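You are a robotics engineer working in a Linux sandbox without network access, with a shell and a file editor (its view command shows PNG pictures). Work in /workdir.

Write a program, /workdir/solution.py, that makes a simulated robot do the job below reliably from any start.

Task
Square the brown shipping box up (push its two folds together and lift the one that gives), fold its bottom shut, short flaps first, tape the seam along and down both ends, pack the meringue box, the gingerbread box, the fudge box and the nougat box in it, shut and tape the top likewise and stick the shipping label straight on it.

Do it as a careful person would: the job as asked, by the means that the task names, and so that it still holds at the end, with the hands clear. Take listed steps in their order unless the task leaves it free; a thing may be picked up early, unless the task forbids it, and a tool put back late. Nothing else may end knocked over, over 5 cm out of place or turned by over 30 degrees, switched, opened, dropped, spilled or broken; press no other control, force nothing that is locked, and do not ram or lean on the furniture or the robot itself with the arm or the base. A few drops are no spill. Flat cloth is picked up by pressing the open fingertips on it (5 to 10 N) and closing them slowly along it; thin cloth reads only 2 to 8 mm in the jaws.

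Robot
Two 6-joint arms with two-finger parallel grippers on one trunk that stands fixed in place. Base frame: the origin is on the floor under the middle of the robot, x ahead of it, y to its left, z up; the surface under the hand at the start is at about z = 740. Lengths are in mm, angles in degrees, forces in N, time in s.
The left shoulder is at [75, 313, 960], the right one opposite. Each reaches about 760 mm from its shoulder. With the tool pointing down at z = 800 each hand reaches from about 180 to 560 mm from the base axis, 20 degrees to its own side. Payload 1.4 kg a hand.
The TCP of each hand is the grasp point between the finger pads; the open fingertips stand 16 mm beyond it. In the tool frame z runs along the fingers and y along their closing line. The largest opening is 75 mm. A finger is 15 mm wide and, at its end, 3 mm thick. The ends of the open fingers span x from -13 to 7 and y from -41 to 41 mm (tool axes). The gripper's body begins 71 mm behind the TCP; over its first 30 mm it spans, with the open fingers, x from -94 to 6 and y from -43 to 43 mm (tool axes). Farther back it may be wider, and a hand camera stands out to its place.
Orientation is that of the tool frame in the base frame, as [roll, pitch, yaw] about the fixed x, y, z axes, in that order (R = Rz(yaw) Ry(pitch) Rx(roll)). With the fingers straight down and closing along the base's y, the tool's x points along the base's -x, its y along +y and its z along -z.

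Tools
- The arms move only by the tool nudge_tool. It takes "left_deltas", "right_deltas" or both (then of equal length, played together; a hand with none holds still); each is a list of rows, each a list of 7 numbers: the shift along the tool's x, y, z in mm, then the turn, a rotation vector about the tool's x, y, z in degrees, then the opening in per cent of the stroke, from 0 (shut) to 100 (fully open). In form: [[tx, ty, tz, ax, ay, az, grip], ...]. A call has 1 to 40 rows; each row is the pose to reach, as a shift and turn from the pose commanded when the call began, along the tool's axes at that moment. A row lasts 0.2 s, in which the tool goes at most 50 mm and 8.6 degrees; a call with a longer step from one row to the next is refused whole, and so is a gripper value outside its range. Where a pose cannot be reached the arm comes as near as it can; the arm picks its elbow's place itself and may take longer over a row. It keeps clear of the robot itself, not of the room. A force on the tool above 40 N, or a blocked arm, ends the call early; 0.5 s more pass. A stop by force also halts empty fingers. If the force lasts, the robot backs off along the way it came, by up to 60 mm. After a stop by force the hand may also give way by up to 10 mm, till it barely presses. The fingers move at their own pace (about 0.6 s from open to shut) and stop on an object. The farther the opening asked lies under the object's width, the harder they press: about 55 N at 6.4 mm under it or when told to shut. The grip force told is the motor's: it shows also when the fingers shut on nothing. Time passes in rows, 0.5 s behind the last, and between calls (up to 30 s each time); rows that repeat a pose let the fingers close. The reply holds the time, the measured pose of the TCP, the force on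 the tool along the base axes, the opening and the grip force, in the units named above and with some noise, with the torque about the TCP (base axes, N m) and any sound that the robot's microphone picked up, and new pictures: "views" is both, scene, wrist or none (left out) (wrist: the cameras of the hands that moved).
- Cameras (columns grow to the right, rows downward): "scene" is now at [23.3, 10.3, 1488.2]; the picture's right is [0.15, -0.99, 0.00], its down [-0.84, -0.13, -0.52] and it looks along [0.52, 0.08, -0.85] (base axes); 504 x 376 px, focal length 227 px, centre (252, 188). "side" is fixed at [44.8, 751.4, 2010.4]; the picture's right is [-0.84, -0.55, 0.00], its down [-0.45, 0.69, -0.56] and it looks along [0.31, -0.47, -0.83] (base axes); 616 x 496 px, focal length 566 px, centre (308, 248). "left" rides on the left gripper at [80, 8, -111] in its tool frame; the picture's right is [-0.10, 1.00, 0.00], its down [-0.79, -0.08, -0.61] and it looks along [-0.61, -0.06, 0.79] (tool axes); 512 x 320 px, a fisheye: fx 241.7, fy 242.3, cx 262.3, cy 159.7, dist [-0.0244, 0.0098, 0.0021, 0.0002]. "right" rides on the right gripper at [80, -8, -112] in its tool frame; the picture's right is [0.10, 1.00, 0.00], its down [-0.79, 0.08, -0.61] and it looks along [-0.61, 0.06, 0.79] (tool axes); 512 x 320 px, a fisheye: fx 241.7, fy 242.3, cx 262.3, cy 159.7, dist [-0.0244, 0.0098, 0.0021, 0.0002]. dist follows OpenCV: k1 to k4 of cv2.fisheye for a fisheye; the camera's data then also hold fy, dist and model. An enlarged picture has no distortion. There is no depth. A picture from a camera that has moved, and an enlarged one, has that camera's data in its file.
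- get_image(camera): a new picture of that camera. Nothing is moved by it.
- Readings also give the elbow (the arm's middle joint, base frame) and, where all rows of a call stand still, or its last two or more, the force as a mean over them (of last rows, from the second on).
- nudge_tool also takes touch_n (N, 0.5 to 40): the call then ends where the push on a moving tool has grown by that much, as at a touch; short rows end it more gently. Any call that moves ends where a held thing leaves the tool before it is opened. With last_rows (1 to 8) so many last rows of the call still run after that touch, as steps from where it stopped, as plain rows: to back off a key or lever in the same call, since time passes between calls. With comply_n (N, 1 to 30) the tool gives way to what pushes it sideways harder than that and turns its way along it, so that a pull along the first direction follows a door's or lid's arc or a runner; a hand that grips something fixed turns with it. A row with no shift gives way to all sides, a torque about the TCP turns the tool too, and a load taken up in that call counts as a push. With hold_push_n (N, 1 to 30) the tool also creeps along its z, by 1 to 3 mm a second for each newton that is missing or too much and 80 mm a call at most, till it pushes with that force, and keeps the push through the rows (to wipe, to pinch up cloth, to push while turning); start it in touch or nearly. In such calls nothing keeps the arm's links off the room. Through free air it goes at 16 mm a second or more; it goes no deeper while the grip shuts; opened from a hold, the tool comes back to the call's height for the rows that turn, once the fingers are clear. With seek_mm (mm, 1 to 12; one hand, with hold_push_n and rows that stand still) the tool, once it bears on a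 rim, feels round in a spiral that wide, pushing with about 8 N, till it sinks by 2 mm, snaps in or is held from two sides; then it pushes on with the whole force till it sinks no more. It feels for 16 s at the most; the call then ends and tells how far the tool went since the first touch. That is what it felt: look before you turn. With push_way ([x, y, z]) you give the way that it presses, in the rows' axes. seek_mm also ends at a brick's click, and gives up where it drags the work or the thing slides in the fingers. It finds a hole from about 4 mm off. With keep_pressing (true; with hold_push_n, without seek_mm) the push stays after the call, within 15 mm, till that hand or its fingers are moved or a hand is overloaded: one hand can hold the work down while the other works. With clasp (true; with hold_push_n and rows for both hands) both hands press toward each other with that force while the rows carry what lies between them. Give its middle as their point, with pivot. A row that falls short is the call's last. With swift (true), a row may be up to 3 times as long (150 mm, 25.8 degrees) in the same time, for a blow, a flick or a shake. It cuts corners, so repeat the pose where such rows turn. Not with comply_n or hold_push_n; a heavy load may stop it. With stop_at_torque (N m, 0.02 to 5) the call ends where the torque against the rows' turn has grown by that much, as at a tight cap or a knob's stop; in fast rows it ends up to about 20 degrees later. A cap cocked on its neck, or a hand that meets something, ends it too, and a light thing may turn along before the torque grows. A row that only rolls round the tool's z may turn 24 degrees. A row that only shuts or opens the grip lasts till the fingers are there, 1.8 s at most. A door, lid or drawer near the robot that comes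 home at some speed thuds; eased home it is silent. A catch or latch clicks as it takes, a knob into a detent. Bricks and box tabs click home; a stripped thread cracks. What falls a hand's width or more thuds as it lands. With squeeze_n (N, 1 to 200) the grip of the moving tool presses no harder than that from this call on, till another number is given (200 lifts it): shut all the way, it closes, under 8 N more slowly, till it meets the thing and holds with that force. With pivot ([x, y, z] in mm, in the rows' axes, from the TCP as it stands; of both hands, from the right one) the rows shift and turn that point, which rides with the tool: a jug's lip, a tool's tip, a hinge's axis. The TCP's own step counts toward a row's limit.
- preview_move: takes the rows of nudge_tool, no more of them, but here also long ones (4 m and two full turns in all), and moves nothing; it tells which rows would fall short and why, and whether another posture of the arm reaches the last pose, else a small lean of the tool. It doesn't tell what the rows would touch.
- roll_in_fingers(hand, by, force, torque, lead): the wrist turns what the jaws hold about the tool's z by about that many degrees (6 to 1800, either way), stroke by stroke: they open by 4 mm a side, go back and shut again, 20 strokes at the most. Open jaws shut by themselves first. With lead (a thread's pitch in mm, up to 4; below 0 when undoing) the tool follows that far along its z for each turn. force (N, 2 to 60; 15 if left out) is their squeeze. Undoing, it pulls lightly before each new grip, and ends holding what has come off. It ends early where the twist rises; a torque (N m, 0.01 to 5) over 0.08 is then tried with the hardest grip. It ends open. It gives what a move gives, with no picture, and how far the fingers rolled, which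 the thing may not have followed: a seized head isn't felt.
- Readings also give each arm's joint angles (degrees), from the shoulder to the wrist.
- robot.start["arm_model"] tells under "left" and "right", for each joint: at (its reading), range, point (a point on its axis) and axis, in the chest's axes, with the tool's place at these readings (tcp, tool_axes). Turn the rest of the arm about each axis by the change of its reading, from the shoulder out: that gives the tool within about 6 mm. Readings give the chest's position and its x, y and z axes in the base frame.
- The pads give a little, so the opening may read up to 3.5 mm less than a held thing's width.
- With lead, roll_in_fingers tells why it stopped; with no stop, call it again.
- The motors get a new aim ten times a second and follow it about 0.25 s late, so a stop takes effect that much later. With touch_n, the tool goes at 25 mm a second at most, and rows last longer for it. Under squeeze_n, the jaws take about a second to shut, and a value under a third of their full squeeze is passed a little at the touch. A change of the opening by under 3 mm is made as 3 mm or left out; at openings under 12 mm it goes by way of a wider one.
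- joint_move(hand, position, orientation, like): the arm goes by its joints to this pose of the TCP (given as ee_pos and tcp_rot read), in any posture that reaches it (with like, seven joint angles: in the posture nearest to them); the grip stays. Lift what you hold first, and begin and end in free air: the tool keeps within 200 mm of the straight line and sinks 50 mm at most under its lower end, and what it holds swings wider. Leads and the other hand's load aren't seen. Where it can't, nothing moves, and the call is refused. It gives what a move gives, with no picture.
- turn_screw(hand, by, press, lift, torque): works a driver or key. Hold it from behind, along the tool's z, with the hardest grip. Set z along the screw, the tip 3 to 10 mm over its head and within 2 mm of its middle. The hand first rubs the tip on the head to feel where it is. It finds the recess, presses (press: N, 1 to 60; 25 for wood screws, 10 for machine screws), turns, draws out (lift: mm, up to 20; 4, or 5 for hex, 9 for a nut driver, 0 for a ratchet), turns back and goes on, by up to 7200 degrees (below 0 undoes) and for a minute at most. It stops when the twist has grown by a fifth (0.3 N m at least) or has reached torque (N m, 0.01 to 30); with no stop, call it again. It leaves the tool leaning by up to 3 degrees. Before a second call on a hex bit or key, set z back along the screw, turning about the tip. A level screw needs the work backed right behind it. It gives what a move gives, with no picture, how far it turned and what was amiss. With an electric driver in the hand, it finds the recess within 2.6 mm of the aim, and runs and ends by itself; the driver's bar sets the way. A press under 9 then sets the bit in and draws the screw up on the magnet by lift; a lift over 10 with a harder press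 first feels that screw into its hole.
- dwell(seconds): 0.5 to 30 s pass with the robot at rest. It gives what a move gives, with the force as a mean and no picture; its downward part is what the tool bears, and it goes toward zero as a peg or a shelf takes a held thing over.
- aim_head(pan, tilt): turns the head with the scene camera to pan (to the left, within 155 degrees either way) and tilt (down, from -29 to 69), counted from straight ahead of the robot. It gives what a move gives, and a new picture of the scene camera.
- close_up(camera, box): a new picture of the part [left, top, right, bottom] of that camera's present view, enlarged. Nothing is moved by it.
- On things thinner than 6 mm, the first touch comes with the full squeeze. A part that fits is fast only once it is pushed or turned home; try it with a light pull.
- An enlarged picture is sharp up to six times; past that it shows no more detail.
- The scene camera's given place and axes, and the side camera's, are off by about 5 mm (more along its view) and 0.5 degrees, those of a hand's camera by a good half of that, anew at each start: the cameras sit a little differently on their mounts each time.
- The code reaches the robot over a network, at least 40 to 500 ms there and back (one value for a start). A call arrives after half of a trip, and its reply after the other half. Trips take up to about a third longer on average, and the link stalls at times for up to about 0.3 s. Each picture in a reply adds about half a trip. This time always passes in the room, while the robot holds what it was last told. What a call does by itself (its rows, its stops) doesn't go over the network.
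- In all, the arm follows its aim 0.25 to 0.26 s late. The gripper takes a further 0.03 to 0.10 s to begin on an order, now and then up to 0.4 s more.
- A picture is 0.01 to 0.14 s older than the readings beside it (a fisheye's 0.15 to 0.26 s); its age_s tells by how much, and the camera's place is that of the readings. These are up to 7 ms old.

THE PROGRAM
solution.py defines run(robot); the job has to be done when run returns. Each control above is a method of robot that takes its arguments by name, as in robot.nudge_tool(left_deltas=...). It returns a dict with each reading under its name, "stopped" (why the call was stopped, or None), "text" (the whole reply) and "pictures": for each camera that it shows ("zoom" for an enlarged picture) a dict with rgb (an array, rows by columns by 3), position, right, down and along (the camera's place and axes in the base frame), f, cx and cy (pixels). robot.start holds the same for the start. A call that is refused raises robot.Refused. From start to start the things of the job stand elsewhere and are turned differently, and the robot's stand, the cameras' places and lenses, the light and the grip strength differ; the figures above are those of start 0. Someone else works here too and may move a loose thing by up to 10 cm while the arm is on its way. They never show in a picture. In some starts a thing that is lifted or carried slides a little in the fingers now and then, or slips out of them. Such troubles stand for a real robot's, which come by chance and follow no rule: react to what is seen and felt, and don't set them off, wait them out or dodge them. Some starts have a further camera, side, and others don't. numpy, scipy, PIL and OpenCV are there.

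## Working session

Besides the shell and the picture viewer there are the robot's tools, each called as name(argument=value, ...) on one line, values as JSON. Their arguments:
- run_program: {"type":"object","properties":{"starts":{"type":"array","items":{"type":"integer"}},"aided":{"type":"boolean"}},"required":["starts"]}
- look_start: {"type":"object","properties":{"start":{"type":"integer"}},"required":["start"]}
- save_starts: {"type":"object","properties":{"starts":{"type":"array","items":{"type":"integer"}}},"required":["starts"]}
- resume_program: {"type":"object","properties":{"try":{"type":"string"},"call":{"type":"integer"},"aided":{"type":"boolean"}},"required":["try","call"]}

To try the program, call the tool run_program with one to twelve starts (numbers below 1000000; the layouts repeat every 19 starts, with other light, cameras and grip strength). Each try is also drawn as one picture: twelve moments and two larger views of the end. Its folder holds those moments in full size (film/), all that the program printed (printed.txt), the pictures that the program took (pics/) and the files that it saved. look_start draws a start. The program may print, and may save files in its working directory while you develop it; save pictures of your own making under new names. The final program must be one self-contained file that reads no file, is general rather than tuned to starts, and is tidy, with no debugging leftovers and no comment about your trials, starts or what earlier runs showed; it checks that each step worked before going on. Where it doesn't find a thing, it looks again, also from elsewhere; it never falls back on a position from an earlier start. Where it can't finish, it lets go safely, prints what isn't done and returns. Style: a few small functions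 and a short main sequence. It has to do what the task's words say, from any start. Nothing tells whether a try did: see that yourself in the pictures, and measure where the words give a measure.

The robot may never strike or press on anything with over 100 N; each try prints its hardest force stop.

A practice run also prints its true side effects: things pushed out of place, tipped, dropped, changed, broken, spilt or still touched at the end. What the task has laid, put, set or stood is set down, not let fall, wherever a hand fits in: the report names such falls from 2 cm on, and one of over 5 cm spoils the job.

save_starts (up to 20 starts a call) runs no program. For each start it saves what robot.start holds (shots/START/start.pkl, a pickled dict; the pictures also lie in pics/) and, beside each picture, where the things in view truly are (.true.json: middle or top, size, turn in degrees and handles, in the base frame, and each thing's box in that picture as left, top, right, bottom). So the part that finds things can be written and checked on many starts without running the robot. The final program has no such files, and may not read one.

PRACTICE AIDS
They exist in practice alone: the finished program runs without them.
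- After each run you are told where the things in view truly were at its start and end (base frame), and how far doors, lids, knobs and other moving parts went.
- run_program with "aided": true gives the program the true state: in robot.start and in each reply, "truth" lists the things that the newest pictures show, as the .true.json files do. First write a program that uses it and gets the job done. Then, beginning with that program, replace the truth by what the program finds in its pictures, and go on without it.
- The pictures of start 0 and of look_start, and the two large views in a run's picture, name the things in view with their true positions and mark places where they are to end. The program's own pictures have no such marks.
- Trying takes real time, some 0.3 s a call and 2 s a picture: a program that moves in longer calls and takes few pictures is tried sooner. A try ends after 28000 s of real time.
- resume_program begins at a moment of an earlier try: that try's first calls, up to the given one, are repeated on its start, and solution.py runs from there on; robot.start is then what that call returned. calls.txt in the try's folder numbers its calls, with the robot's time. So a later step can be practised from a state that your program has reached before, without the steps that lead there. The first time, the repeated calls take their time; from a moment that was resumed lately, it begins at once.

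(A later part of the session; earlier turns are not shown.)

```bash
cd /workdir && cat src/a_geom.py src/b_vision.py
```

```text
"""Square up, tape, pack, close and label a shipping box with two soft arms."""
import cv2
import numpy as np
from scipy.optimize import least_squares
from scipy.spatial.transform import Rotation

TABLE = 740.0
HANDS = ("left", "right")
X, Y, Z = np.eye(3)


# ---------------------------------------------------------------- geometry

def unit(v):
    return np.asarray(v, float) / np.linalg.norm(v, axis=-1, keepdims=True)


def frame(origin=(0, 0, 0), axes=np.eye(3)):
    T = np.eye(4)
    T[:3, :3], T[:3, 3] = axes, origin
    return T


def shift(x=0.0, y=0.0, z=0.0):
    return frame((x, y, z))


def turn(axis, degrees, about=(0, 0, 0)):
    R = cv2.Rodrigues(np.radians(np.asarray(axis, float) * degrees))[0]
    return frame(about - R @ about, R)


def aim(origin, z, x):
    """The frame with this z axis and its x axis as near to x as can be."""
    z = unit(z)
    x = unit(x - z * (z @ x))
    return frame(origin, np.c_[x, np.cross(z, x), z])


def at(T, points):
    return np.asarray(points, float) @ T[:3, :3].T + T[:3, 3]


def inv(T):
    return np.linalg.inv(T)


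def rotvec(R):
    return Rotation.from_matrix(R[:3, :3]).as_rotvec(degrees=True)


def apart(A, B):
    """Distance and angle between two frames."""
    return np.linalg.norm(A[:3, 3] - B[:3, 3]), np.linalg.norm(rotvec(inv(A) @ B))


def between(A, B, t):
    T = A @ turn(rotvec(inv(A) @ B), t)
    T[:3, 3] = A[:3, 3] + (B[:3, 3] - A[:3, 3]) * t
    return T


def heading(v):
    return np.degrees(np.arctan2(v[1], v[0]))


def level(degrees):
    return turn(Z, degrees)[:3, 0]


def wrap(degrees, period=360):
    return (degrees + period / 2) % period - period / 2


def sin(degrees):
    return np.sin(np.radians(degrees))


def cos(degrees):
    return np.cos(np.radians(degrees))


def block(T, low, high):
    """A cuboid as (frame at its middle, half sizes), from its corners in the frame T."""
    low, high = np.array(low, float), np.array(high, float)
    return T @ frame((low + high) / 2), np.abs(high - low) / 2


# ---------------------------------------------------------------- pictures

def project(picture, points):
    d = (points - picture["position"]) @ np.array([picture[k] for k in ("right", "down", "along")]).T
    return picture["f"] * d[..., :2] / d[..., 2:] + (picture["cx"], picture["cy"])


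def unproject(picture, pixels, height):
    """The points at this height that lie behind these pixels."""
    d = (np.asarray(pixels, float) - (picture["cx"], picture["cy"])) / picture["f"]
    ray = d @ np.array([picture["right"], picture["down"]]) + picture["along"]
    return picture["position"] + ray * (height - picture["position"][2]) / ray[..., 2:]


def scale(picture, point):
    """Pixels to the millimetre at a point."""
    return picture["f"] / ((point - picture["position"]) @ picture["along"])


def hidden(picture, points, blocks):
    """Which points lie behind one of the blocks."""
    covered = np.zeros(len(points), bool)
    for T, half in blocks:
        start = at(inv(T), points)
        way = unit(at(inv(T), picture["position"]) - start) + 1e-9
        ends = np.array([(-half - start) / way, (half - start) / way])
        covered |= ends.max(0).min(1) > np.maximum(ends.min(0).max(1), 0) + 0.3
    return covered


def block_edges(blocks, shortest=10):
    lines = []
    for T, half in blocks:
        for i in np.flatnonzero(2 * half > shortest):
            for signs in ((1, 1), (1, -1), (-1, 1), (-1, -1)):
                lines.append(at(T, [np.insert(signs, i, end) * half for end in (-1, 1)]))
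    return lines


def dotted(lines, spacing=9):
    """Points along lines, and the lines' directions there."""
    points, ways = [], []
    for a, b in lines:
        n = max(1, int(np.linalg.norm(b - a) / spacing))
        points += [a + (b - a) * (i + 0.5) / n for i in range(n)]
        ways += [unit(b - a)] * n
    return np.array(points), np.array(ways)


class Edges:
    """How strongly a picture shows an edge, for each pixel and each of 12 directions."""

    def __init__(self, picture):
        self.picture, self.widened = picture, {}
        light = np.log(cv2.GaussianBlur(picture["rgb"].astype(np.float32), (0, 0), 0.8) + 12)
        warmth = 2.5 * cv2.GaussianBlur(light[..., 0] - light[..., 2], (0, 0), 0.8)
        down, right = np.gradient(np.dstack([light.mean(2), warmth]), axis=(0, 1))
        self.maps = []
        for angle in np.arange(12) * 15:
            across, along = down * cos(angle) - right * sin(angle), down * sin(angle) + right * cos(angle)
            step = np.maximum(np.abs(across) - np.abs(along), 0).max(2) ** 2
            self.maps.append((step / (step + 0.04 ** 2)).astype(np.float32))

    def read(self, points, ways, slack):
        """Edge strength at points with these directions, if each may be off by slack pixels."""
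        if slack not in self.widened:
            square = np.ones((2 * slack + 1,) * 2)
            self.widened[slack] = np.pad([cv2.GaussianBlur(cv2.dilate(m, square), (0, 0), 0.5 + slack / 2)
                                          for m in self.maps], ((0, 0), (1, 1), (1, 1)))
        maps, pixels = self.widened[slack], project(self.picture, points)
        d = project(self.picture, points + ways) - pixels
        direction = np.rint(np.arctan2(d[..., 1], d[..., 0]) * 12 / np.pi).astype(int) % 12
        u, v = (np.clip(pixels[..., i] + 1.5, 0, maps.shape[2 - i] - 1).astype(int) for i in (0, 1))
        return maps[direction, v, u]


def locate(edges, lines, guess, spread, blocks=(), others=()):
    """The pose near guess at which a model's lines lie best on a picture's edges, and how well (0 to 1).

    spread bounds the shifts along and turns about the model's axes; blocks are the model's own solids
    and others those of the room that may hide it.
    """
    points, ways = dotted(lines)
    seen = ~hidden(edges.picture, at(guess, points), [(guess @ T, half) for T, half in blocks] + list(others))
    if seen.sum() < 10:
        return guess, 0.0
    points, ways = points[seen], ways[seen]
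    lever = np.r_[1, 1, 1, np.full(3, np.radians(np.linalg.norm(points, axis=1).mean()))]
    random, best, reach = np.random.default_rng(0), np.zeros((1, 6)), np.array(spread, float)
    for step, count in ((5, 16000), (3, 3000), (1.5, 1500), (0.7, 800), (0.3, 600)):
        tries = best[random.integers(len(best), size=count)] + random.uniform(-1, 1, (count, 6)) * reach
        R = guess[:3, :3] @ Rotation.from_rotvec(tries[:, 3:], degrees=True).as_matrix()
        some = slice(None, None, 1 + len(points) * count // 2000000)
        fit = edges.read(points[some] @ R.transpose(0, 2, 1) + at(guess, tries[:, None, :3]),
                         ways[some] @ R.transpose(0, 2, 1), int(step * scale(edges.picture, guess[:3, 3]))).mean(1)
        best, reach = tries[np.argsort(-fit)[:count // 100]], np.minimum(reach, 1.5 * step / lever)
    found = best.mean(0)
    return guess @ frame(found[:3]) @ turn(found[3:], 1), fit.max()
```

```bash
cd /workdir && cat src/c_robot.py
```

```text
# ---------------------------------------------------------------- the arms

JOINTS = [0, 1, 3, 4, 5, 6]                           # the readings that belong to real joints
STIFFNESS = np.radians([80, 80, 80, 12, 12, 12]) * 1000  # N mm per degree
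FRICTION = np.array([0.3, 0.9, 0.9, 0.9, 0.9, 0.7])   # degrees by which a joint trails its command
HOME = np.array([0.0, 0, 90, 0, 90, 0])               # upper arm upright, hand straight ahead
PARKED = np.array([-42.0, 0, 95, 75, 90, 0])
SHOWN = np.array([[26, 54, 48, 79, 90, 35], [-17, 40, 66, 75, 38, -102], [-27, 36, 70, 67, 42, 16],
                  [-39, 6, 125, 54, 45, 1], [1, 1, 103, 76, 90, 44], [8, -23, 131, 43, 36, -66],
                  [6, -43, 159, 13, 36, -87], [44, -10, 153, -38, 56, -68], [24, 21, 115, -27, 39, -56],
                  [20, 30, 90, 35, 50, -30]], float)   # postures in which the head sees both fingertips
TIP = 16.0                                            # a hand's frame lies this far beyond the TCP
FREE = np.zeros(3)
OTHER = {"left": "right", "right": "left"}
ROOM = [block(np.eye(4), (100, -900, 0), (1000, 900, TABLE + 75)),   # what lies on the table, and the easel behind
        block(shift(630, 0, TABLE) @ turn(Y, 30), (0, -450, 0), (300, 450, 300))]


class GiveUp(Exception):
    """A step can't be done."""


def hand(tip, toward=0, pitch=90, roll=0, lean=0):
    """A hand frame whose fingers point along this heading and so far down, leaning to the right.

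    Unrolled, the camera is below the hand; a roll of 90 takes it to the left.
    """
    return frame(tip) @ turn(Z, toward) @ turn(X, lean) @ turn(Y, 90 + pitch) @ turn(Z, roll)


def hand_blocks(T, opening=75):
    """The room that a hand takes up."""
    side = opening / 2
    return [block(T, low, high) for low, high in (
        ((-30, -side - 8, -35), (6, side + 8, 0)), ((-65, -side - 18, -60), (6, side + 18, -35)),
        ((-100, -side - 42, -125), (8, side + 42, -60)), ((-80, -36, -250), (0, 36, -125)),
        ((0, -25, -160), (112, 25, -105)))]


def hand_balls(opening):
    """Balls (x, y, z, radius) that cover a hand."""
    finger = np.array([(0, 1, -4, 5), (-6, 3, -20, 9), (0, 5, -38, 7), (-31, 5, -39, 8), (-45, 8, -55, 10),
                       (-4, 12, -72, 11), (-85, 10, -82, 14)]) + (0, opening / 2, 0, 0)
    side = np.vstack([finger, (-80, 30, -105, 18), (-45, 30, -105, 18), (-10, 30, -105, 18)])
    return np.vstack([side, side * (1, -1, 1, 1), (-45, 0, -140, 40), (25, 0, -150, 10), (50, 0, -145, 10),
                      (88, 0, -130, 26)])


def carried(T, balls):
    return np.c_[at(T, balls[:, :3]), balls[:, 3]]


def clearance(balls, blocks):
    """The least gap between balls and blocks; below 0 where they overlap."""
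    gaps = [np.inf]
    for T, half in blocks:
        d = np.abs((balls[:, :3] - T[:3, 3]) @ T[:3, :3]) - half
        gaps.append((np.linalg.norm(np.maximum(d, 0), axis=1) + np.minimum(d.max(1), 0) - balls[:, 3]).min())
    return min(gaps)


class Arm:
    """One arm: its geometry, how far it truly is from its readings, and what it was last told."""

    def __init__(self, start, side):
        model, chest = start["arm_model"][side], np.array(start["chest position"])
        self.zero, self.limits = np.array(model["at"])[JOINTS], (np.array(model["range"])[JOINTS] + (1, -1)).T
        self.pivots, self.axes = np.array(model["point"])[JOINTS] + chest, unit(np.array(model["axis"])[JOINTS])
        self.tool = aim(model["tcp"] + chest, *np.array(model["tool_axes"])[[2, 0]])
        self.home = self.chain(HOME)
        self.error = np.zeros(9)                      # joint offsets and a shift of the shoulder
        self.read = self.goal = self.told = np.array(start[side + "_joint angles"])[JOINTS]
        self.lead, self.bias = np.zeros(6), np.zeros(6)
        self.push, self.trim, self.grip = np.zeros(3), np.zeros(3), 100.0
        self.point = np.zeros(3)                      # where in the hand's frame the push is exerted
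        self.load = (np.zeros(3), 0.0)                # the middle and the weight of what it holds
        self.held = np.zeros((0, 4))                  # balls that cover what it holds

    def chain(self, q):
        """The TCP's frame, the joints' places and their axes, as the robot reckons them."""
        T, pivots, axes = np.eye(4), [], []
        for pivot, axis, angle in zip(self.pivots, self.axes, q - self.zero):
            pivots.append(at(T, pivot))
            axes.append(T[:3, :3] @ axis)
            T = T @ turn(axis, angle, pivot)
        return T @ self.tool, np.array(pivots), np.array(axes)

    def pose(self, q):
        """Where the hand truly is at these readings."""
        return frame(self.error[6:]) @ self.chain(q + self.error[:6])[0] @ shift(z=TIP)

    def jacobian(self, q, point):
        """How far a point of the hand moves for a degree of each joint."""
        T, pivots, axes = self.chain(q + self.error[:6])
        return np.radians(np.cross(axes, at(T, TIP * Z + point) - pivots)).T

    def solve(self, T):
        """The readings that put the hand at T, and by how much T lies beyond the arm's length."""
        home, (base, shoulder, elbow, pitch, yaw, roll), axes = self.home
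        motion, hand_way = frame(-self.error[6:]) @ T @ inv(home @ shift(z=TIP)), axes[0, 2]
        wrist = at(motion, (yaw[0], roll[1], roll[2])) - base
        down, left, spin = Rotation.from_matrix((turn(Z, -heading(wrist)) @ motion)[:3, :3]).as_euler("YZX", True)
        upper, fore, span = (complex(v[0], v[2]) for v in (
            elbow - shoulder, pitch - elbow, (np.hypot(*wrist[:2]), 0, wrist[2]) + base - shoulder
            - (yaw - pitch)[0] * np.array([cos(down), 0, -sin(down)])))
        bend = np.arccos(np.clip((abs(span) ** 2 - abs(upper) ** 2 - abs(fore) ** 2) / abs(2 * upper * fore), -1, 1))
        first = np.angle((abs(upper) + abs(fore) * np.exp(-1j * bend)) * upper / span, True)
        second = np.degrees(bend) + np.angle(fore / upper, True)
        q = HOME + (hand_way * heading(wrist), first, second, down - first - second, -hand_way * left, hand_way * spin)
        return q - self.error[:6], max(abs(span) - abs(upper) - abs(fore) + 4, 0)

    def strain(self, path):
        """How ill a list of poses suits the arm: 0 if all are easy, over 14 if one can't be reached."""
        worst = 0
        for T in np.reshape(path, (-1, 4, 4)):
            q, beyond = self.solve(T)
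            room = np.minimum(q - self.limits[0], self.limits[1] - q).min()
            wrist, camera = at(T, [(0, 0, -186), (85, 0, -130)])[:, 0]
            worst = max(worst, beyond + max(13 - room, 0) + max(205 - wrist, 135 - camera, 0))
        return worst

    def give(self, q):
        """How far the soft joints must be told beyond q to bear the load and push as wanted."""
        middle, weight = self.load
        return np.degrees(self.push @ self.jacobian(q, self.point) + weight * self.jacobian(q, middle)[2]) / STIFFNESS

    def firmer(self, most):
        """The push, up to most, that takes up the better part of what the tip lags behind its goal."""
        J = self.jacobian(self.goal, self.point)
        softness = J * np.degrees(1 / STIFFNESS) @ J.T + np.eye(3)
        push = self.push + 0.8 * np.linalg.solve(softness, at(self.pose(self.goal) - self.pose(self.read), self.point))
        return push * min(1, most / np.linalg.norm(push))

    def catch_up(self, force, most):
        """Trim the push, up to most, by what the tip lags behind its goal across the force; returns that lag."""
        J = self.jacobian(self.goal, self.point)
        across = np.eye(3) - np.outer(force, force) / (force @ force + 1e-9)
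        lag = across @ at(self.pose(self.goal) - self.pose(self.read), self.point)
        self.trim = across @ (self.trim + 0.7 * np.linalg.solve(J * np.degrees(1 / STIFFNESS) @ J.T + np.eye(3), lag))
        self.trim *= min(1, most / (np.linalg.norm(self.trim) + 1e-9))
        return np.linalg.norm(lag)

    def command(self, q):
        """The command that brings the arm to q, ahead of it by the joints' friction."""
        self.lead, self.goal = np.clip(self.lead + 6 * (q - self.goal), -FRICTION, FRICTION), q
        return np.clip(q + self.lead + self.bias + self.give(q), *self.limits)

    def balls(self, q):
        T, pivots, _ = self.chain(q + self.error[:6])
        links = np.vstack([np.linspace(pivots[1:3], pivots[2:4], 7).reshape(-1, 3), pivots[4:]])
        own = carried(T @ shift(z=TIP), np.vstack([hand_balls(0.75 * self.grip), self.held]))
        return carried(frame(self.error[6:]), np.vstack([np.c_[links, np.full(len(links), 44)], own]))

    def blocks(self):
        pivots = self.chain(self.read + self.error[:6])[1] + self.error[6:]
        links = [block(aim(a, b - a, X + Y), (-42, -42, -35), (42, 42, np.linalg.norm(b - a) + 35))
                 for a, b in zip(pivots[1:5], pivots[2:])]
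        return links + hand_blocks(self.pose(self.read), 0.75 * self.grip)


class Rig:
    """The robot, moved by true poses of its fingertips."""

    def __init__(self, robot):
        self.robot, self.last = robot, robot.start
        self.arms = {side: Arm(robot.start, side) for side in HANDS}
        self.camera, self.camera_error = robot.start["pictures"]["scene"], np.eye(4)
        self.things = {}                              # blocks round what stands on the table, by name

    def note(self, reply):
        self.last = reply
        for side, arm in self.arms.items():
            arm.read = np.array(reply[side + "_joint angles"])[JOINTS]
        return reply

    def pose(self, side):
        return self.arms[side].pose(self.arms[side].read)

    def goal(self, side):
        return self.arms[side].pose(self.arms[side].goal)

    def opening(self, side):
        return self.last[side + "_opening"]

    def anchor(self, side):
        """Tell the arm to stay where it is, so that its command is known."""
        arm = self.arms[side]
        q = arm.read
        T = arm.chain(q)[0]
        angles = Rotation.from_matrix(T[:3, :3]).as_euler("xyz", degrees=True)
        self.note(self.robot.joint_move(hand=side, position=T[:3, 3].tolist(), orientation=angles.tolist()))
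        arm.told = arm.goal = q
        arm.lead, arm.bias, arm.push = np.zeros(6), np.zeros(6), np.zeros(3)

    def play(self, commands, **options):
        """Send equally long lists of joint commands as rows, split where a step is too long."""
        rows = {side: [] for side in commands}
        for step in zip(*commands.values()):
            ends = {side: ((rows[side] or [self.arms[side].told])[-1], q) for side, q in zip(commands, step)}
            size = max(np.max(np.array(apart(*map(self.arms[side].pose, pair))) / (46, 7.8))
                       for side, pair in ends.items())
            for side, (a, b) in ends.items():
                rows[side] += list(np.linspace(a, b, int(size) + 2)[1:])
        for first in range(0, len(rows[side]), 40):
            deltas = {}
            for side in rows:
                arm, part = self.arms[side], rows[side][first:first + 40]
                base = inv(arm.chain(arm.told)[0])
                deltas[side + "_deltas"] = [[*D[:3, 3].tolist(), *rotvec(D).tolist(), arm.grip]
                                            for D in (base @ arm.chain(q)[0] for q in part)]
                arm.told = part[-1]
            reply = self.note(self.robot.nudge_tool(**deltas, **options))
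            if reply["stopped"] or "short" in reply["text"]:
                log("STOP", reply["stopped"], [line for line in reply["text"].splitlines() if "short" in line])
                for side in rows:
                    self.anchor(side)
                return False
        return True

    def move(self, paths, speed=150, push=None):
        """Take the hands through their lists of poses, straight from one to the next, at speed mm/s.

        push gives for a hand the force that its tip is to exert by the end of the first leg.
        """
        paths = {side: [self.goal(side), *np.reshape(path, (-1, 4, 4))] for side, path in paths.items()}
        commands = {side: [] for side in paths}
        for leg in zip(*(zip(path, path[1:]) for path in paths.values())):
            size = max(max(far, 5 * angle) for far, angle in (apart(*ends) for ends in leg))
            count = max(int(size / (0.2 * speed)) + 1, 4 if push else 1)
            for side, ends in zip(paths, leg):
                arm = self.arms[side]
                pushes = np.linspace(arm.push, (push or {}).get(side, arm.push), count + 1)
                for i in range(1, count + 1):
                    q, miss = arm.solve(between(*ends, i / count))
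                    if miss > 2 or (q < arm.limits[0]).any() or (q > arm.limits[1]).any():
                        unreach(side, round(miss), q)
                    q = np.clip(q, *arm.limits)
                    arm.push = pushes[i]
                    commands[side].append(arm.command(q))
            push = None
        return self.play(commands)

    def reach(self, poses, forces=None, most=6, within=3, speed=40):
        """Move to poses, pushing up to most newtons harder till the tips are within so many mm of them.

        forces gives for a hand the force with which it bears on the work: that way the work stops it.
        """
        forces = {side: np.array((forces or {}).get(side, FREE), float) for side in poses}
        for _ in range(4):
            self.move(poses, speed, {side: forces[side] + self.arms[side].trim for side in poses})
            if max([self.arms[side].catch_up(forces[side], most) for side in poses]) < within:
                return True
        return False

    def ease(self, paths, speed=60):
        """Move, and stop pushing."""
        for side in paths:
            self.arms[side].trim = FREE
        self.move(paths, speed, dict.fromkeys(paths, FREE))

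    def easiest(self, side, options, plan):
        """Of the options, the earliest whose planned poses suit the arm about as well as any."""
        best = (np.inf, None)
        for i, option in enumerate(options):
            if best[0] > i / 2:
                best = min(best, (self.arms[side].strain(plan(option)) + i / 2, i))
        log("easiest", side, options[best[1]], round(best[0], 1))
        return options[best[1]]

    def swing(self, postures):
        """Take the arms to these joint angles, each joint at an even pace."""
        count = int(max(np.abs(q - self.arms[side].goal).max() for side, q in postures.items()) / 6) + 1
        return self.play({side: [self.arms[side].command(step)
                                 for step in np.linspace(self.arms[side].goal, q, count + 1)[1:]]
                          for side, q in postures.items()})

    def route(self, side, end):
        """Joint angles on the way to end that keep clear of the things, the other arm and the trunk."""
        arm, other = self.arms[side], self.arms[OTHER[side]]
        blocks, others = ROOM + list(self.things.values()), other.balls(other.goal)

        def gap(q):
            balls = arm.balls(q)
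            to_other = np.linalg.norm(balls[:, None, :3] - others[:, :3], axis=2) - balls[:, 3:] - others[:, 3]
            return min(clearance(balls, blocks), to_other.min() - 10, (balls[13:, 0] - balls[13:, 3]).min() - 95)

        def steps(vias):
            stops = [arm.goal, *vias, end]
            return np.vstack([np.linspace(a, b, int(np.abs(b - a).max() / 5) + 2)[1:] for a, b in zip(stops, stops[1:])])

        def cost(vias):
            path = steps(vias)
            gone = np.cumsum(np.abs(np.diff(path, axis=0, prepend=[arm.goal]))[:, :4].max(1))
            wanted = np.minimum(30, np.minimum(first + gone, last + gone[-1] - gone)) - 3
            return sum(max(want - gap(q), 0) for want, q in zip(wanted, path)), len(path)

        first, last, random = gap(arm.goal), gap(end), np.random.default_rng(0)
        line, best = np.linspace(arm.goal, end, 6)[[1, 4]], ((np.inf, 0), None)
        for i in range(150):
            vias = line - 9 * i * np.array([0, 1, 0, -0.5, 0, 0]) if i < 5 else best[1] + random.normal(0, 7, (2, 6))
            vias = np.clip(vias, *arm.limits)
            best = min(best, (cost(vias), vias), key=lambda b: b[0][0] + b[0][1] / 4)
            if best[0][0] < 4:
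                break
        if i > 5: log("route", side, i, best[0], first, last)
        return steps(best[1])

    def travel(self, targets):
        """Take each hand in turn through free air to a pose, or to joint angles."""
        for side, target in targets.items():
            arm = self.arms[side]
            if np.ndim(target) == 2 and arm.strain(target) > 13: unreach(side, "travel", *arm.solve(target))
            end = np.clip(arm.solve(target)[0] if np.ndim(target) == 2 else target, *arm.limits)
            arm.push = arm.trim = FREE
            self.play({side: [arm.command(q) for q in self.route(side, end)]})

    def park(self, *sides):
        self.travel(dict.fromkeys(sides or HANDS, PARKED))

    def settle(self, *sides):
        """In free air, correct the commands till the hands stand where they should."""
        for _ in range(4):
            commands = {}
            for side in sides:
                arm = self.arms[side]
                miss = arm.goal - arm.read
                if apart(self.pose(side), self.goal(side))[0] > 1.5 or np.abs(miss).max() > 0.7:
                    off = np.abs(miss) > 0.15
                    lead = np.where(off, FRICTION * np.sign(miss), arm.lead)
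                    q = arm.told + off * (miss + 0.8 * (lead - arm.lead) * (lead * arm.lead <= 0))
                    arm.lead, arm.bias = lead, q - arm.goal - lead - arm.give(arm.goal)
                    commands[side] = [np.clip(q, *arm.limits)] * 2
            if not commands:
                return
            self.play(commands)

    def grip(self, openings, squeeze=200):
        """Open or shut the fingers to so many millimetres."""
        for side, opening in openings.items():
            self.arms[side].grip = float(np.clip(opening / 0.75, 0, 100))
        self.play({side: [self.arms[side].told] * 4 for side in openings}, squeeze_n=squeeze)

    def rest(self, seconds=0.6):
        self.note(self.robot.dwell(seconds=seconds))

    def corrected(self, picture):
        axes = {k: self.camera_error[:3, :3] @ picture[k] for k in ("right", "down", "along")}
        return {**picture, **axes, "position": at(self.camera_error, picture["position"])}

    def look(self, point, radius):
        """A close-up from the head of what lies within radius of a point."""
        view, point = self.corrected(self.camera), np.array(point, float)
        size = np.array(view["rgb"].shape[1::-1])
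        half = np.minimum(size / size[1] * radius * scale(view, point), size / 2).astype(int)
        middle = np.clip(project(view, point), half, size - half).astype(int)
        reply = self.robot.close_up(camera="scene", box=np.r_[middle - half, middle + half].tolist())
        return self.corrected(reply["pictures"]["zoom"])

    def blocks(self):
        return [b for arm in self.arms.values() for b in arm.blocks()]


# ---------------------------------------------------------------- calibration

def finger_corners(side, opening):
    """The corners of the last 36 mm of a finger in the hand's frame: four at its tip, then four behind."""
    section = np.array([[5, 0, 0], [-6, 0, 0], [5, 2.5, 0], [-6, 2, 0],
                        [5.5, 0, -36], [-37, 0, -36], [5.5, 9.5, -36], [-37, 9, -36]])
    return (section + (0, opening / 2, 0)) * (1, side, 1)


def finger_match(picture, corners, reach):
    """How well a dark finger with these corners fits, for every shift of up to reach pixels."""
    pixels = project(picture, corners)
    low = np.floor(pixels.min(0)).astype(int) - 8
    size = np.ceil(pixels.max(0)).astype(int) + 8 - low
    shape, root = np.zeros(size[::-1] * 3, np.uint8), np.ones(size[::-1], np.uint8)
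    cv2.fillConvexPoly(shape, cv2.convexHull((((pixels - low) * 3 + 1) * 16).astype(np.int32)), 255, shift=4)
    cv2.fillConvexPoly(root, cv2.convexHull((pixels[4:] - low).astype(np.int32)), 0)
    shape = cv2.GaussianBlur(cv2.resize(shape, tuple(size), interpolation=cv2.INTER_AREA) / 255, (0, 0), 1)
    weight = np.clip(cv2.distanceTransform(root, cv2.DIST_L2, 3) / 8 - 0.5, 0, 1)
    outline = (-np.dstack(np.gradient(shape)) * weight[..., None]).astype(np.float32)
    slope = np.dstack(np.gradient(cv2.GaussianBlur(np.log(picture["rgb"].max(2) + np.float32(10)), (0, 0), 0.8)))
    slope /= np.linalg.norm(slope, axis=2, keepdims=True) + 0.1
    window = cv2.warpAffine(slope, np.c_[np.eye(2), reach - low], tuple(size + 2 * reach))
    return cv2.matchTemplate(window, outline, cv2.TM_CCORR) / np.linalg.norm(outline, axis=2).sum()


def find_fingertips(picture, T, opening, reach, slack):
    """The pixels of both fingertips, sought within reach mm of the pose T; None if they don't show."""
    reach, slack = (int(mm * scale(picture, T[:3, 3])) for mm in (reach, slack))
    fingers = [at(T, finger_corners(side, opening)) for side in (-1, 1)]
    fits = [finger_match(picture, corners, reach + slack) for corners in fingers]
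    both = sum(cv2.dilate(fit, np.ones((2 * slack + 1,) * 2)) for fit in fits)[slack:-slack, slack:-slack]
    u, v = cv2.minMaxLoc(cv2.GaussianBlur(both, (0, 0), 2))[3]
    peaks = [cv2.minMaxLoc(fit[v:v + 2 * slack + 1, u:u + 2 * slack + 1]) for fit in fits]
    if min(peak[1] for peak in peaks) < 0.33:
        return None
    return np.array([project(picture, corners[:4].mean(0)) + peak[3] + (u, v) - reach - slack
                     for corners, peak in zip(fingers, peaks)])


def fit_arm(arm, views):
    """Find an arm's errors from (readings, opening, picture) views of its fingertips; True if they agree."""
    def misses(error):
        arm.error, found = error, []
        for q, opening, picture, pixels in seen:
            tips = at(arm.pose(q), [finger_corners(side, opening)[:4].mean(0) for side in (-1, 1)])
            miss = (project(picture, tips) - pixels) / scale(picture, tips[0])
            found += [miss.mean(0), (miss[0] - miss[1]) / 0.6]
        return np.concatenate(found + [error / (1, 1.5, 1.5, 4, 3, 3, 20, 10, 8)])

    for reach, slack in ((38, 5), (12, 3), (4, 2)):
        seen = [(q, opening, picture, find_fingertips(picture, arm.pose(q), opening, reach, slack))
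                for q, opening, picture in views]
        seen = [view for view in seen if view[3] is not None]
        fit = least_squares(misses, arm.error, loss="soft_l1")
        arm.error = fit.x
    log("cal", len(seen), fit.fun[:-9].std(), fit.x)
    return len(seen) >= 6 and np.median(np.abs(fit.fun)) < 1.5


def show_fingers(rig, side):
    views = []
    for q in SHOWN:
        rig.swing({side: q})
        rig.rest()
        views.append((rig.arms[side].read, rig.opening(side), rig.look(rig.pose(side)[:3, 3], 80)))
    rig.swing({side: PARKED})
    return views
```

```bash
cd /workdir && cat src/d_box.py src/e_square.py src/f_clasp.py src/g_flaps.py
```

```text
# ---------------------------------------------------------------- the box

# The box's frame: x along the seam, y across it, z out of the end that is worked on.
LONG, SHORT, DEEP, FLAP, CARD = 110.0, 80.0, 51.0, 80.0, 4.0


def walls(skew=90):
    """The frames of front, right, back and left wall (y inward), with their half widths."""
    lean = SHORT * np.array([cos(skew), sin(skew), 0])
    return [(frame(-lean), LONG), (shift(LONG) @ turn(Z, skew), SHORT),
            (frame(lean) @ turn(Z, 180), LONG), (shift(-LONG) @ turn(Z, 180 + skew), SHORT)]


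def flap_frame(wall, fold, end=1, skew=90):
    """The frame at a flap's crease: z toward its free edge, y out of its inner face."""
    W, _ = walls(skew)[wall]
    return W @ turn(Y, 90 - 90 * end) @ shift(z=DEEP - CARD * (wall % 2)) @ turn(X, -fold)


def flap_block(wall, fold, end=1, skew=90):
    half = walls()[wall][1] - CARD
    return block(flap_frame(wall, fold, end, skew), (-half, -CARD, 0), (half, 0, FLAP))


def box_blocks(near=(0,) * 4, far=(0,) * 4, skew=90):
    """The box's panels, with the flaps of its two ends folded by these angles."""
    panels = [block(W, (-half, -CARD, -DEEP + CARD * (i % 2)), (half, 0, DEEP - CARD * (i % 2)))
              for i, (W, half) in enumerate(walls(skew))]
    return panels + [flap_block(i, folds[i], end, skew) for end, folds in ((1, near), (-1, far)) for i in range(4)]



# ---------------------------------------------------------------- squaring up

# A bench frame lies on the table under the flat box: x away from the robot, y toward the left fold.
FOLD, SLOT, JAW = LONG + SHORT, LONG - SHORT, 37.5


def lying(skew):
    """The frame of the box in a bench frame under the middle of its front wall."""
    return aim((0, -SHORT * cos(skew), CARD + SHORT * sin(skew)), -X, -Y)


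def find_flat(rig, bench, radius, spread):
    model = box_blocks(skew=3)
    mount = shift(y=SHORT) @ lying(3)
    T, fit = locate(Edges(rig.look(bench[:3, 3], radius)), block_edges(model), bench @ mount,
                    (spread[0], 0, spread[0], 0, spread[1], 0), model, rig.blocks())
    log("flat", (T @ inv(mount))[:3, 3], fit)
    return T @ inv(mount)


def prise(rig, bench):
    """Spread the fingers in the slot between two flaps and lift, so that the folds leave their dead centre."""
    along = -68 if bench[0, 3] > 385 else 64
    pose = lambda y, z: bench @ hand((along, y, z), pitch=87)
    tip = lambda: at(inv(bench), rig.pose("left")[:3, 3])
    rig.move({"left": [pose(SLOT, 130), pose(SLOT, 30)]})
    drift = 0
    for y in SLOT + np.array([0, 2, -2, 4, -4, 1, -1, 6, -6]):
        rig.move({"left": pose(y - drift, 22)}, speed=40)
        rig.settle("left")
        rig.move({"left": pose(y - drift, 0)}, speed=30)
        rig.rest()
        log("hop", y, tip())
        if tip()[2] < 7.5:
            break
        drift += 0.7 * (tip()[1] - y)
    else:
        return
    y = tip()[1]
    rig.move({"left": pose(y, 5)})
    rig.grip({"left": 14})
    rig.move({"left": [pose(y, 50), pose(y + 5, 100)]}, speed=50)
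    rig.rest(6)
    dev(rig, "lifted")
    rig.grip({"left": 0})
    for z in range(110, 190, 10):
        dev(rig, "z%d %.1f %.1f" % (z, rig.opening("left"), rig.last["left_gripper_force"]))
        if rig.last["left_gripper_force"] > 10:
            break
        rig.move({"left": pose(y + 5, z)}, speed=50)
        rig.rest(3)
    rig.move({"left": pose(y + 60, 170)})


def erect(rig, bench, over=152):
    """Push the folds together, lift the right one and take it past square, since the card springs back."""
    def slide(skew):
        return 2 * SHORT * (1 - cos(min(skew, 85)))

    def stop(skew, pitch):
        tip = (-15, FOLD + 2 - slide(skew), np.interp(skew, (15, 30), (-3, 8)))
        return bench @ hand(tip, pitch=pitch, lean=-np.interp(skew, (20, 85, 115), (0, 33, 53)))

    def fork(skew, pitch):
        fold = np.array([-15, -SLOT - slide(skew) - 2 * SHORT * cos(skew), 2 * SHORT * sin(skew) + 2 * CARD])
        behind = np.interp(skew, (3, 90, 120, 152), (2, 3, 11, 24))
        return bench @ hand(fold - (0, behind, 15), pitch=pitch, lean=22) @ shift(y=20)

    pitches = (85, 78, 70, 62, 54, 92)
    a = rig.easiest("left", pitches, lambda pitch: [stop(skew, pitch) for skew in (3, 55, 115)])
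    b = rig.easiest("right", pitches, lambda pitch: [fork(skew, pitch) for skew in (3, 90, over)])
    left = bench[:3, 1]
    out = {"left": frame(9 * left) @ stop(3, a), "right": frame(-9 * left) @ fork(3, b)}
    rig.grip({"left": 0, "right": 40})
    rig.move({side: [shift(z=140) @ T, shift(z=25) @ T] for side, T in out.items()})
    rig.settle(*HANDS)
    rig.move({side: shift(z=-3) @ T for side, T in out.items()}, speed=40)
    rig.rest()
    dev(rig, "down")
    rig.move({"left": stop(3, a), "right": fork(3, b)}, push={"left": -4 * left - 2 * Z, "right": 4 * left})
    dev(rig, "squeeze")
    for skew, ahead, down in ((12, 4, 0), (25, 4, 0.5), (40, 4, 1), (55, 4, 1.5), (70, 4, 2), (85, 4, 3),
                              (100, 4, 4), (115, 3, 6)):
        rig.move({"left": stop(skew, a), "right": fork(skew, b)}, speed=60,
                 push={"left": -ahead * left, "right": ahead * left - down * Z})
        dev(rig, "th%d" % skew)
    rig.move({"right": fork(115, b)}, push={"right": left - 7 * Z})
    dev(rig, "top")
    rig.move({"left": [frame(30 * left) @ stop(115, a), frame(110 * left + 130 * Z) @ stop(100, a)]},
             push={"left": np.zeros(3)})
    dev(rig, "leftoff")
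    for skew, down in ((125, 5), (140, 3), (over, 2.5)):
        rig.move({"right": fork(skew, b)}, speed=60, push={"right": 0.5 * left - down * Z})
        dev(rig, "th%d" % skew)
    rig.rest(18)
    dev(rig, "held")
    rig.move({"right": [fork(skew, b) for skew in (140, 125, 110)]}, speed=60, push={"right": np.zeros(3)})
    dev(rig, "back")
    rig.move({"right": [fork(95, b), frame(40 * Z - 40 * left) @ fork(90, b)]}, speed=60)
    dev(rig, "free")

# ---------------------------------------------------------------- moving the box

# A seat is a level frame at the box's middle: y along the seam, x away from the robot.
WAYS = {"left": 1, "right": -1}
STANDING = aim((0, 0, 0), Z, -Y)


def clasping(seat, tilt, gap=0):
    """Both hands with their shut tips at the middle of the box's end walls."""
    return {side: seat @ shift(y=way * (LONG + CARD + 2 + gap)) @ turn(Y, tilt) @ hand((0, 0, 0), -45 * way, 0)
            for side, way in WAYS.items()}


def squeeze(rig, seat, tilt, force, speed=80):
    rig.move(clasping(seat, tilt), speed, {side: -way * force * seat[:3, 1] for side, way in WAYS.items()})


def clasp(rig, seat, tilt):
    rig.grip(dict.fromkeys(HANDS, 0))
    rig.move({side: [shift(z=130) @ T, T] for side, T in clasping(seat, tilt, 22).items()})
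    rig.settle(*HANDS)
    squeeze(rig, seat, tilt, 0, 40)
    squeeze(rig, seat, tilt, 7)


def unclasp(rig, seat, tilt):
    squeeze(rig, seat, tilt, 0)
    rig.move(clasping(seat, tilt, 25), 60)
    rig.move({side: shift(z=130) @ T for side, T in clasping(seat, 60, 60).items()})


def upend(rig, hold, landing, sweep):
    """Lift the box by a point off its middle, so that it swings round under it, and set it down at landing.

    sweep is how far its corners lie from that point.
    """
    def over(T, height):
        return shift(z=TABLE + height - T[2, 3]) @ T

    clasp(rig, hold, 45)
    dev(rig, "clasp")
    squeeze(rig, over(between(hold, landing, 0.3), sweep - 25), 52, 7, 40)
    dev(rig, "lift")
    squeeze(rig, over(between(hold, landing, 0.6), sweep + 15), 60, 7, 30)
    dev(rig, "lift2")
    rig.rest(3)
    squeeze(rig, over(landing @ shift(-10), sweep + 12), 72, 6, 40)
    dev(rig, "turned")
    squeeze(rig, shift(z=-8) @ landing, 72, 5, 30)
    dev(rig, "down")
    unclasp(rig, shift(z=-4) @ landing, 72)
    dev(rig, "free")

# ---------------------------------------------------------------- the flaps

OPEN, SHUT = (0,) * 4, (90,) * 4


def find_box(rig, seat, upper, lower, spread=(30, 12)):
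    """The seat of the standing box, whose upper and lower flaps are folded by these angles."""
    edges, found = Edges(rig.look(seat[:3, 3] + 25 * Z, 200)), []
    for skew in (90, 86, 94):
        model = box_blocks(upper, lower, skew)
        T, fit = locate(edges, block_edges(model), seat @ STANDING, (spread[0], spread[0], 0, 0, 0, spread[1]),
                        model, rig.blocks())
        found.append((fit, skew, T @ inv(STANDING)))
        log("box", skew, T[:3, 3], round(heading(T[:3, 1]), 1), round(fit, 2))
    return max(found, key=lambda f: f[0])[2]


def box_room(seat, above=FLAP):
    return block(seat, (-SHORT - CARD, -LONG - CARD, -DEEP - FLAP), (SHORT + CARD, LONG + CARD, DEEP + above))


def fold(rig, seat, grips, angles, hold):
    """Fold two opposite flaps together, so that their pushes cancel, and hold them till the creases set.

    grips gives for each hand its wall, its place on the flap and its attitude.
    """
    def hands(angle, gap=0):
        return {side: frame(at(seat @ STANDING @ flap_frame(wall, angle), (along, -CARD - 2 - gap, radius)))
                @ frame(axes=seat[:3, :3]) @ attitude for side, (wall, along, radius, attitude) in grips.items()}

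    rig.move({side: [shift(z=45) @ T, T] for side, T in hands(0, 18).items()})
    rig.settle(*HANDS)
    dev(rig, "by")
    rig.move(hands(0), speed=40)
    for before, angle in zip(angles, angles[1:]):
        swivel = {side: turn(at(frame(axes=(seat @ STANDING @ flap_frame(wall, 0))[:3, :3]), X), before - angle)
                  for side, (wall, *_) in grips.items()}
        rig.move(hands(angle), speed=40, push={side: at(swivel[side], rig.arms[side].firmer(9)) for side in HANDS})
        log([(rig.arms[side].push, (rig.goal(side) - rig.pose(side))[:3, 3]) for side in HANDS])
        dev(rig, "f%d" % angle)
    rig.rest(hold)
    dev(rig, "held")
    rig.move(hands(angles[-1] - 40), speed=40, push=dict.fromkeys(HANDS, np.zeros(3)))
    rig.move({side: frame(way * 60 * seat[:3, 1] + 130 * Z) @ rig.goal(side) for side, way in WAYS.items()})
    dev(rig, "free")


def fold_short(rig, seat):
    fold(rig, seat, {"left": (3, 0, 58, hand((0, 0, 0), 0, 68, lean=-26)),
                     "right": (1, 0, 58, hand((0, 0, 0), 0, 60, lean=26))}, (0,10,20,30,45,60,75,90,105,120,132,136), 15)


def pinching(seat, wall, angle=0, out=0, above=0):
    """The left hand on the left end of a long flap that is folded by this angle."""
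    return (seat @ STANDING @ flap_frame(wall, angle)
            @ hand(((wall - 1) * (LONG - CARD - 22 + out), -CARD / 2, 52 + above), 90 * wall, 22))


def bend(rig, seat, wall):
    """Pinch a long flap and roll it in as far as the arm allows; returns that angle."""
    rig.grip({"left": 36})
    rig.travel({"left": pinching(seat, wall, 0, 15, 55)})
    rig.settle("left")
    rig.move({"left": pinching(seat, wall)}, speed=50)
    rig.settle("left")
    rig.grip({"left": 0})
    dev(rig, "pinch")
    angle = next((a for a in range(78, 54, -4) if rig.arms["left"].strain(pinching(seat, wall, a)) < 9), 54)
    rig.move({"left": [pinching(seat, wall, a) for a in np.linspace(0, angle, 6)]}, speed=60, push={"left": -5 * Z})
    dev(rig, "bent")
    return angle


def unpinch(rig, seat, wall, angle):
    rig.move({"left": pinching(seat, wall, angle)}, speed=60, push={"left": np.zeros(3)})
    rig.grip({"left": 26})
    rig.move({"left": [pinching(seat, wall, angle, 32, 12), shift(z=60) @ pinching(seat, wall, angle / 2, 35, 20)]},
             speed=100)
    dev(rig, "out")


def fold_long(rig, seat, spot):
    """Crease both long flaps and drag the box to its spot. The short ones would jam them, so they are kept down."""
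    def presser(angle, gap=0):
        return seat @ hand(at(STANDING @ flap_frame(2, angle), (-10, -CARD - 2 - gap, 63)), 0, 55)

    holder, free = seat @ hand((-22, 0, DEEP - 4), 0, 60), np.zeros(3)
    rig.grip({"right": 75})
    rig.travel({"right": shift(z=25) @ holder @ shift(z=-100)})
    rig.move({"right": shift(z=10) @ holder @ shift(z=-40)})
    rig.settle("right")
    rig.reach({"right": holder})
    dev(rig, "hold")
    angle = bend(rig, seat, 2)
    rig.ease({"right": [shift(z=45) @ holder @ shift(z=-25), shift(z=20) @ presser(angle)]}, 120)
    rig.settle("right")
    rig.move({"right": presser(angle)}, speed=40)
    rig.move({"right": presser(angle), "left": pinching(seat, 2, angle)}, push={"right": -7 * Z, "left": free})
    dev(rig, "over")
    unpinch(rig, seat, 2, angle)
    rig.move({"right": presser(90)}, speed=40, push={"right": -8 * Z})
    dev(rig, "flat")
    angle = bend(rig, seat, 0)
    rig.move({"right": [presser(70), presser(52, 5), presser(52, 5) @ shift(z=-80)]}, speed=60,
             push={"right": free})
    dev(rig, "rightoff")
    rig.rest(8)
    rig.move({"left": [shift(z=12) @ pinching(between(seat, spot, t), 0, 0.6 * angle) for t in np.linspace(0, 1, 5)]},
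             speed=50, push={"left": free})
    rig.settle("left")
    dev(rig, "moved")
    unpinch(rig, spot, 0, 0.6 * angle)
```

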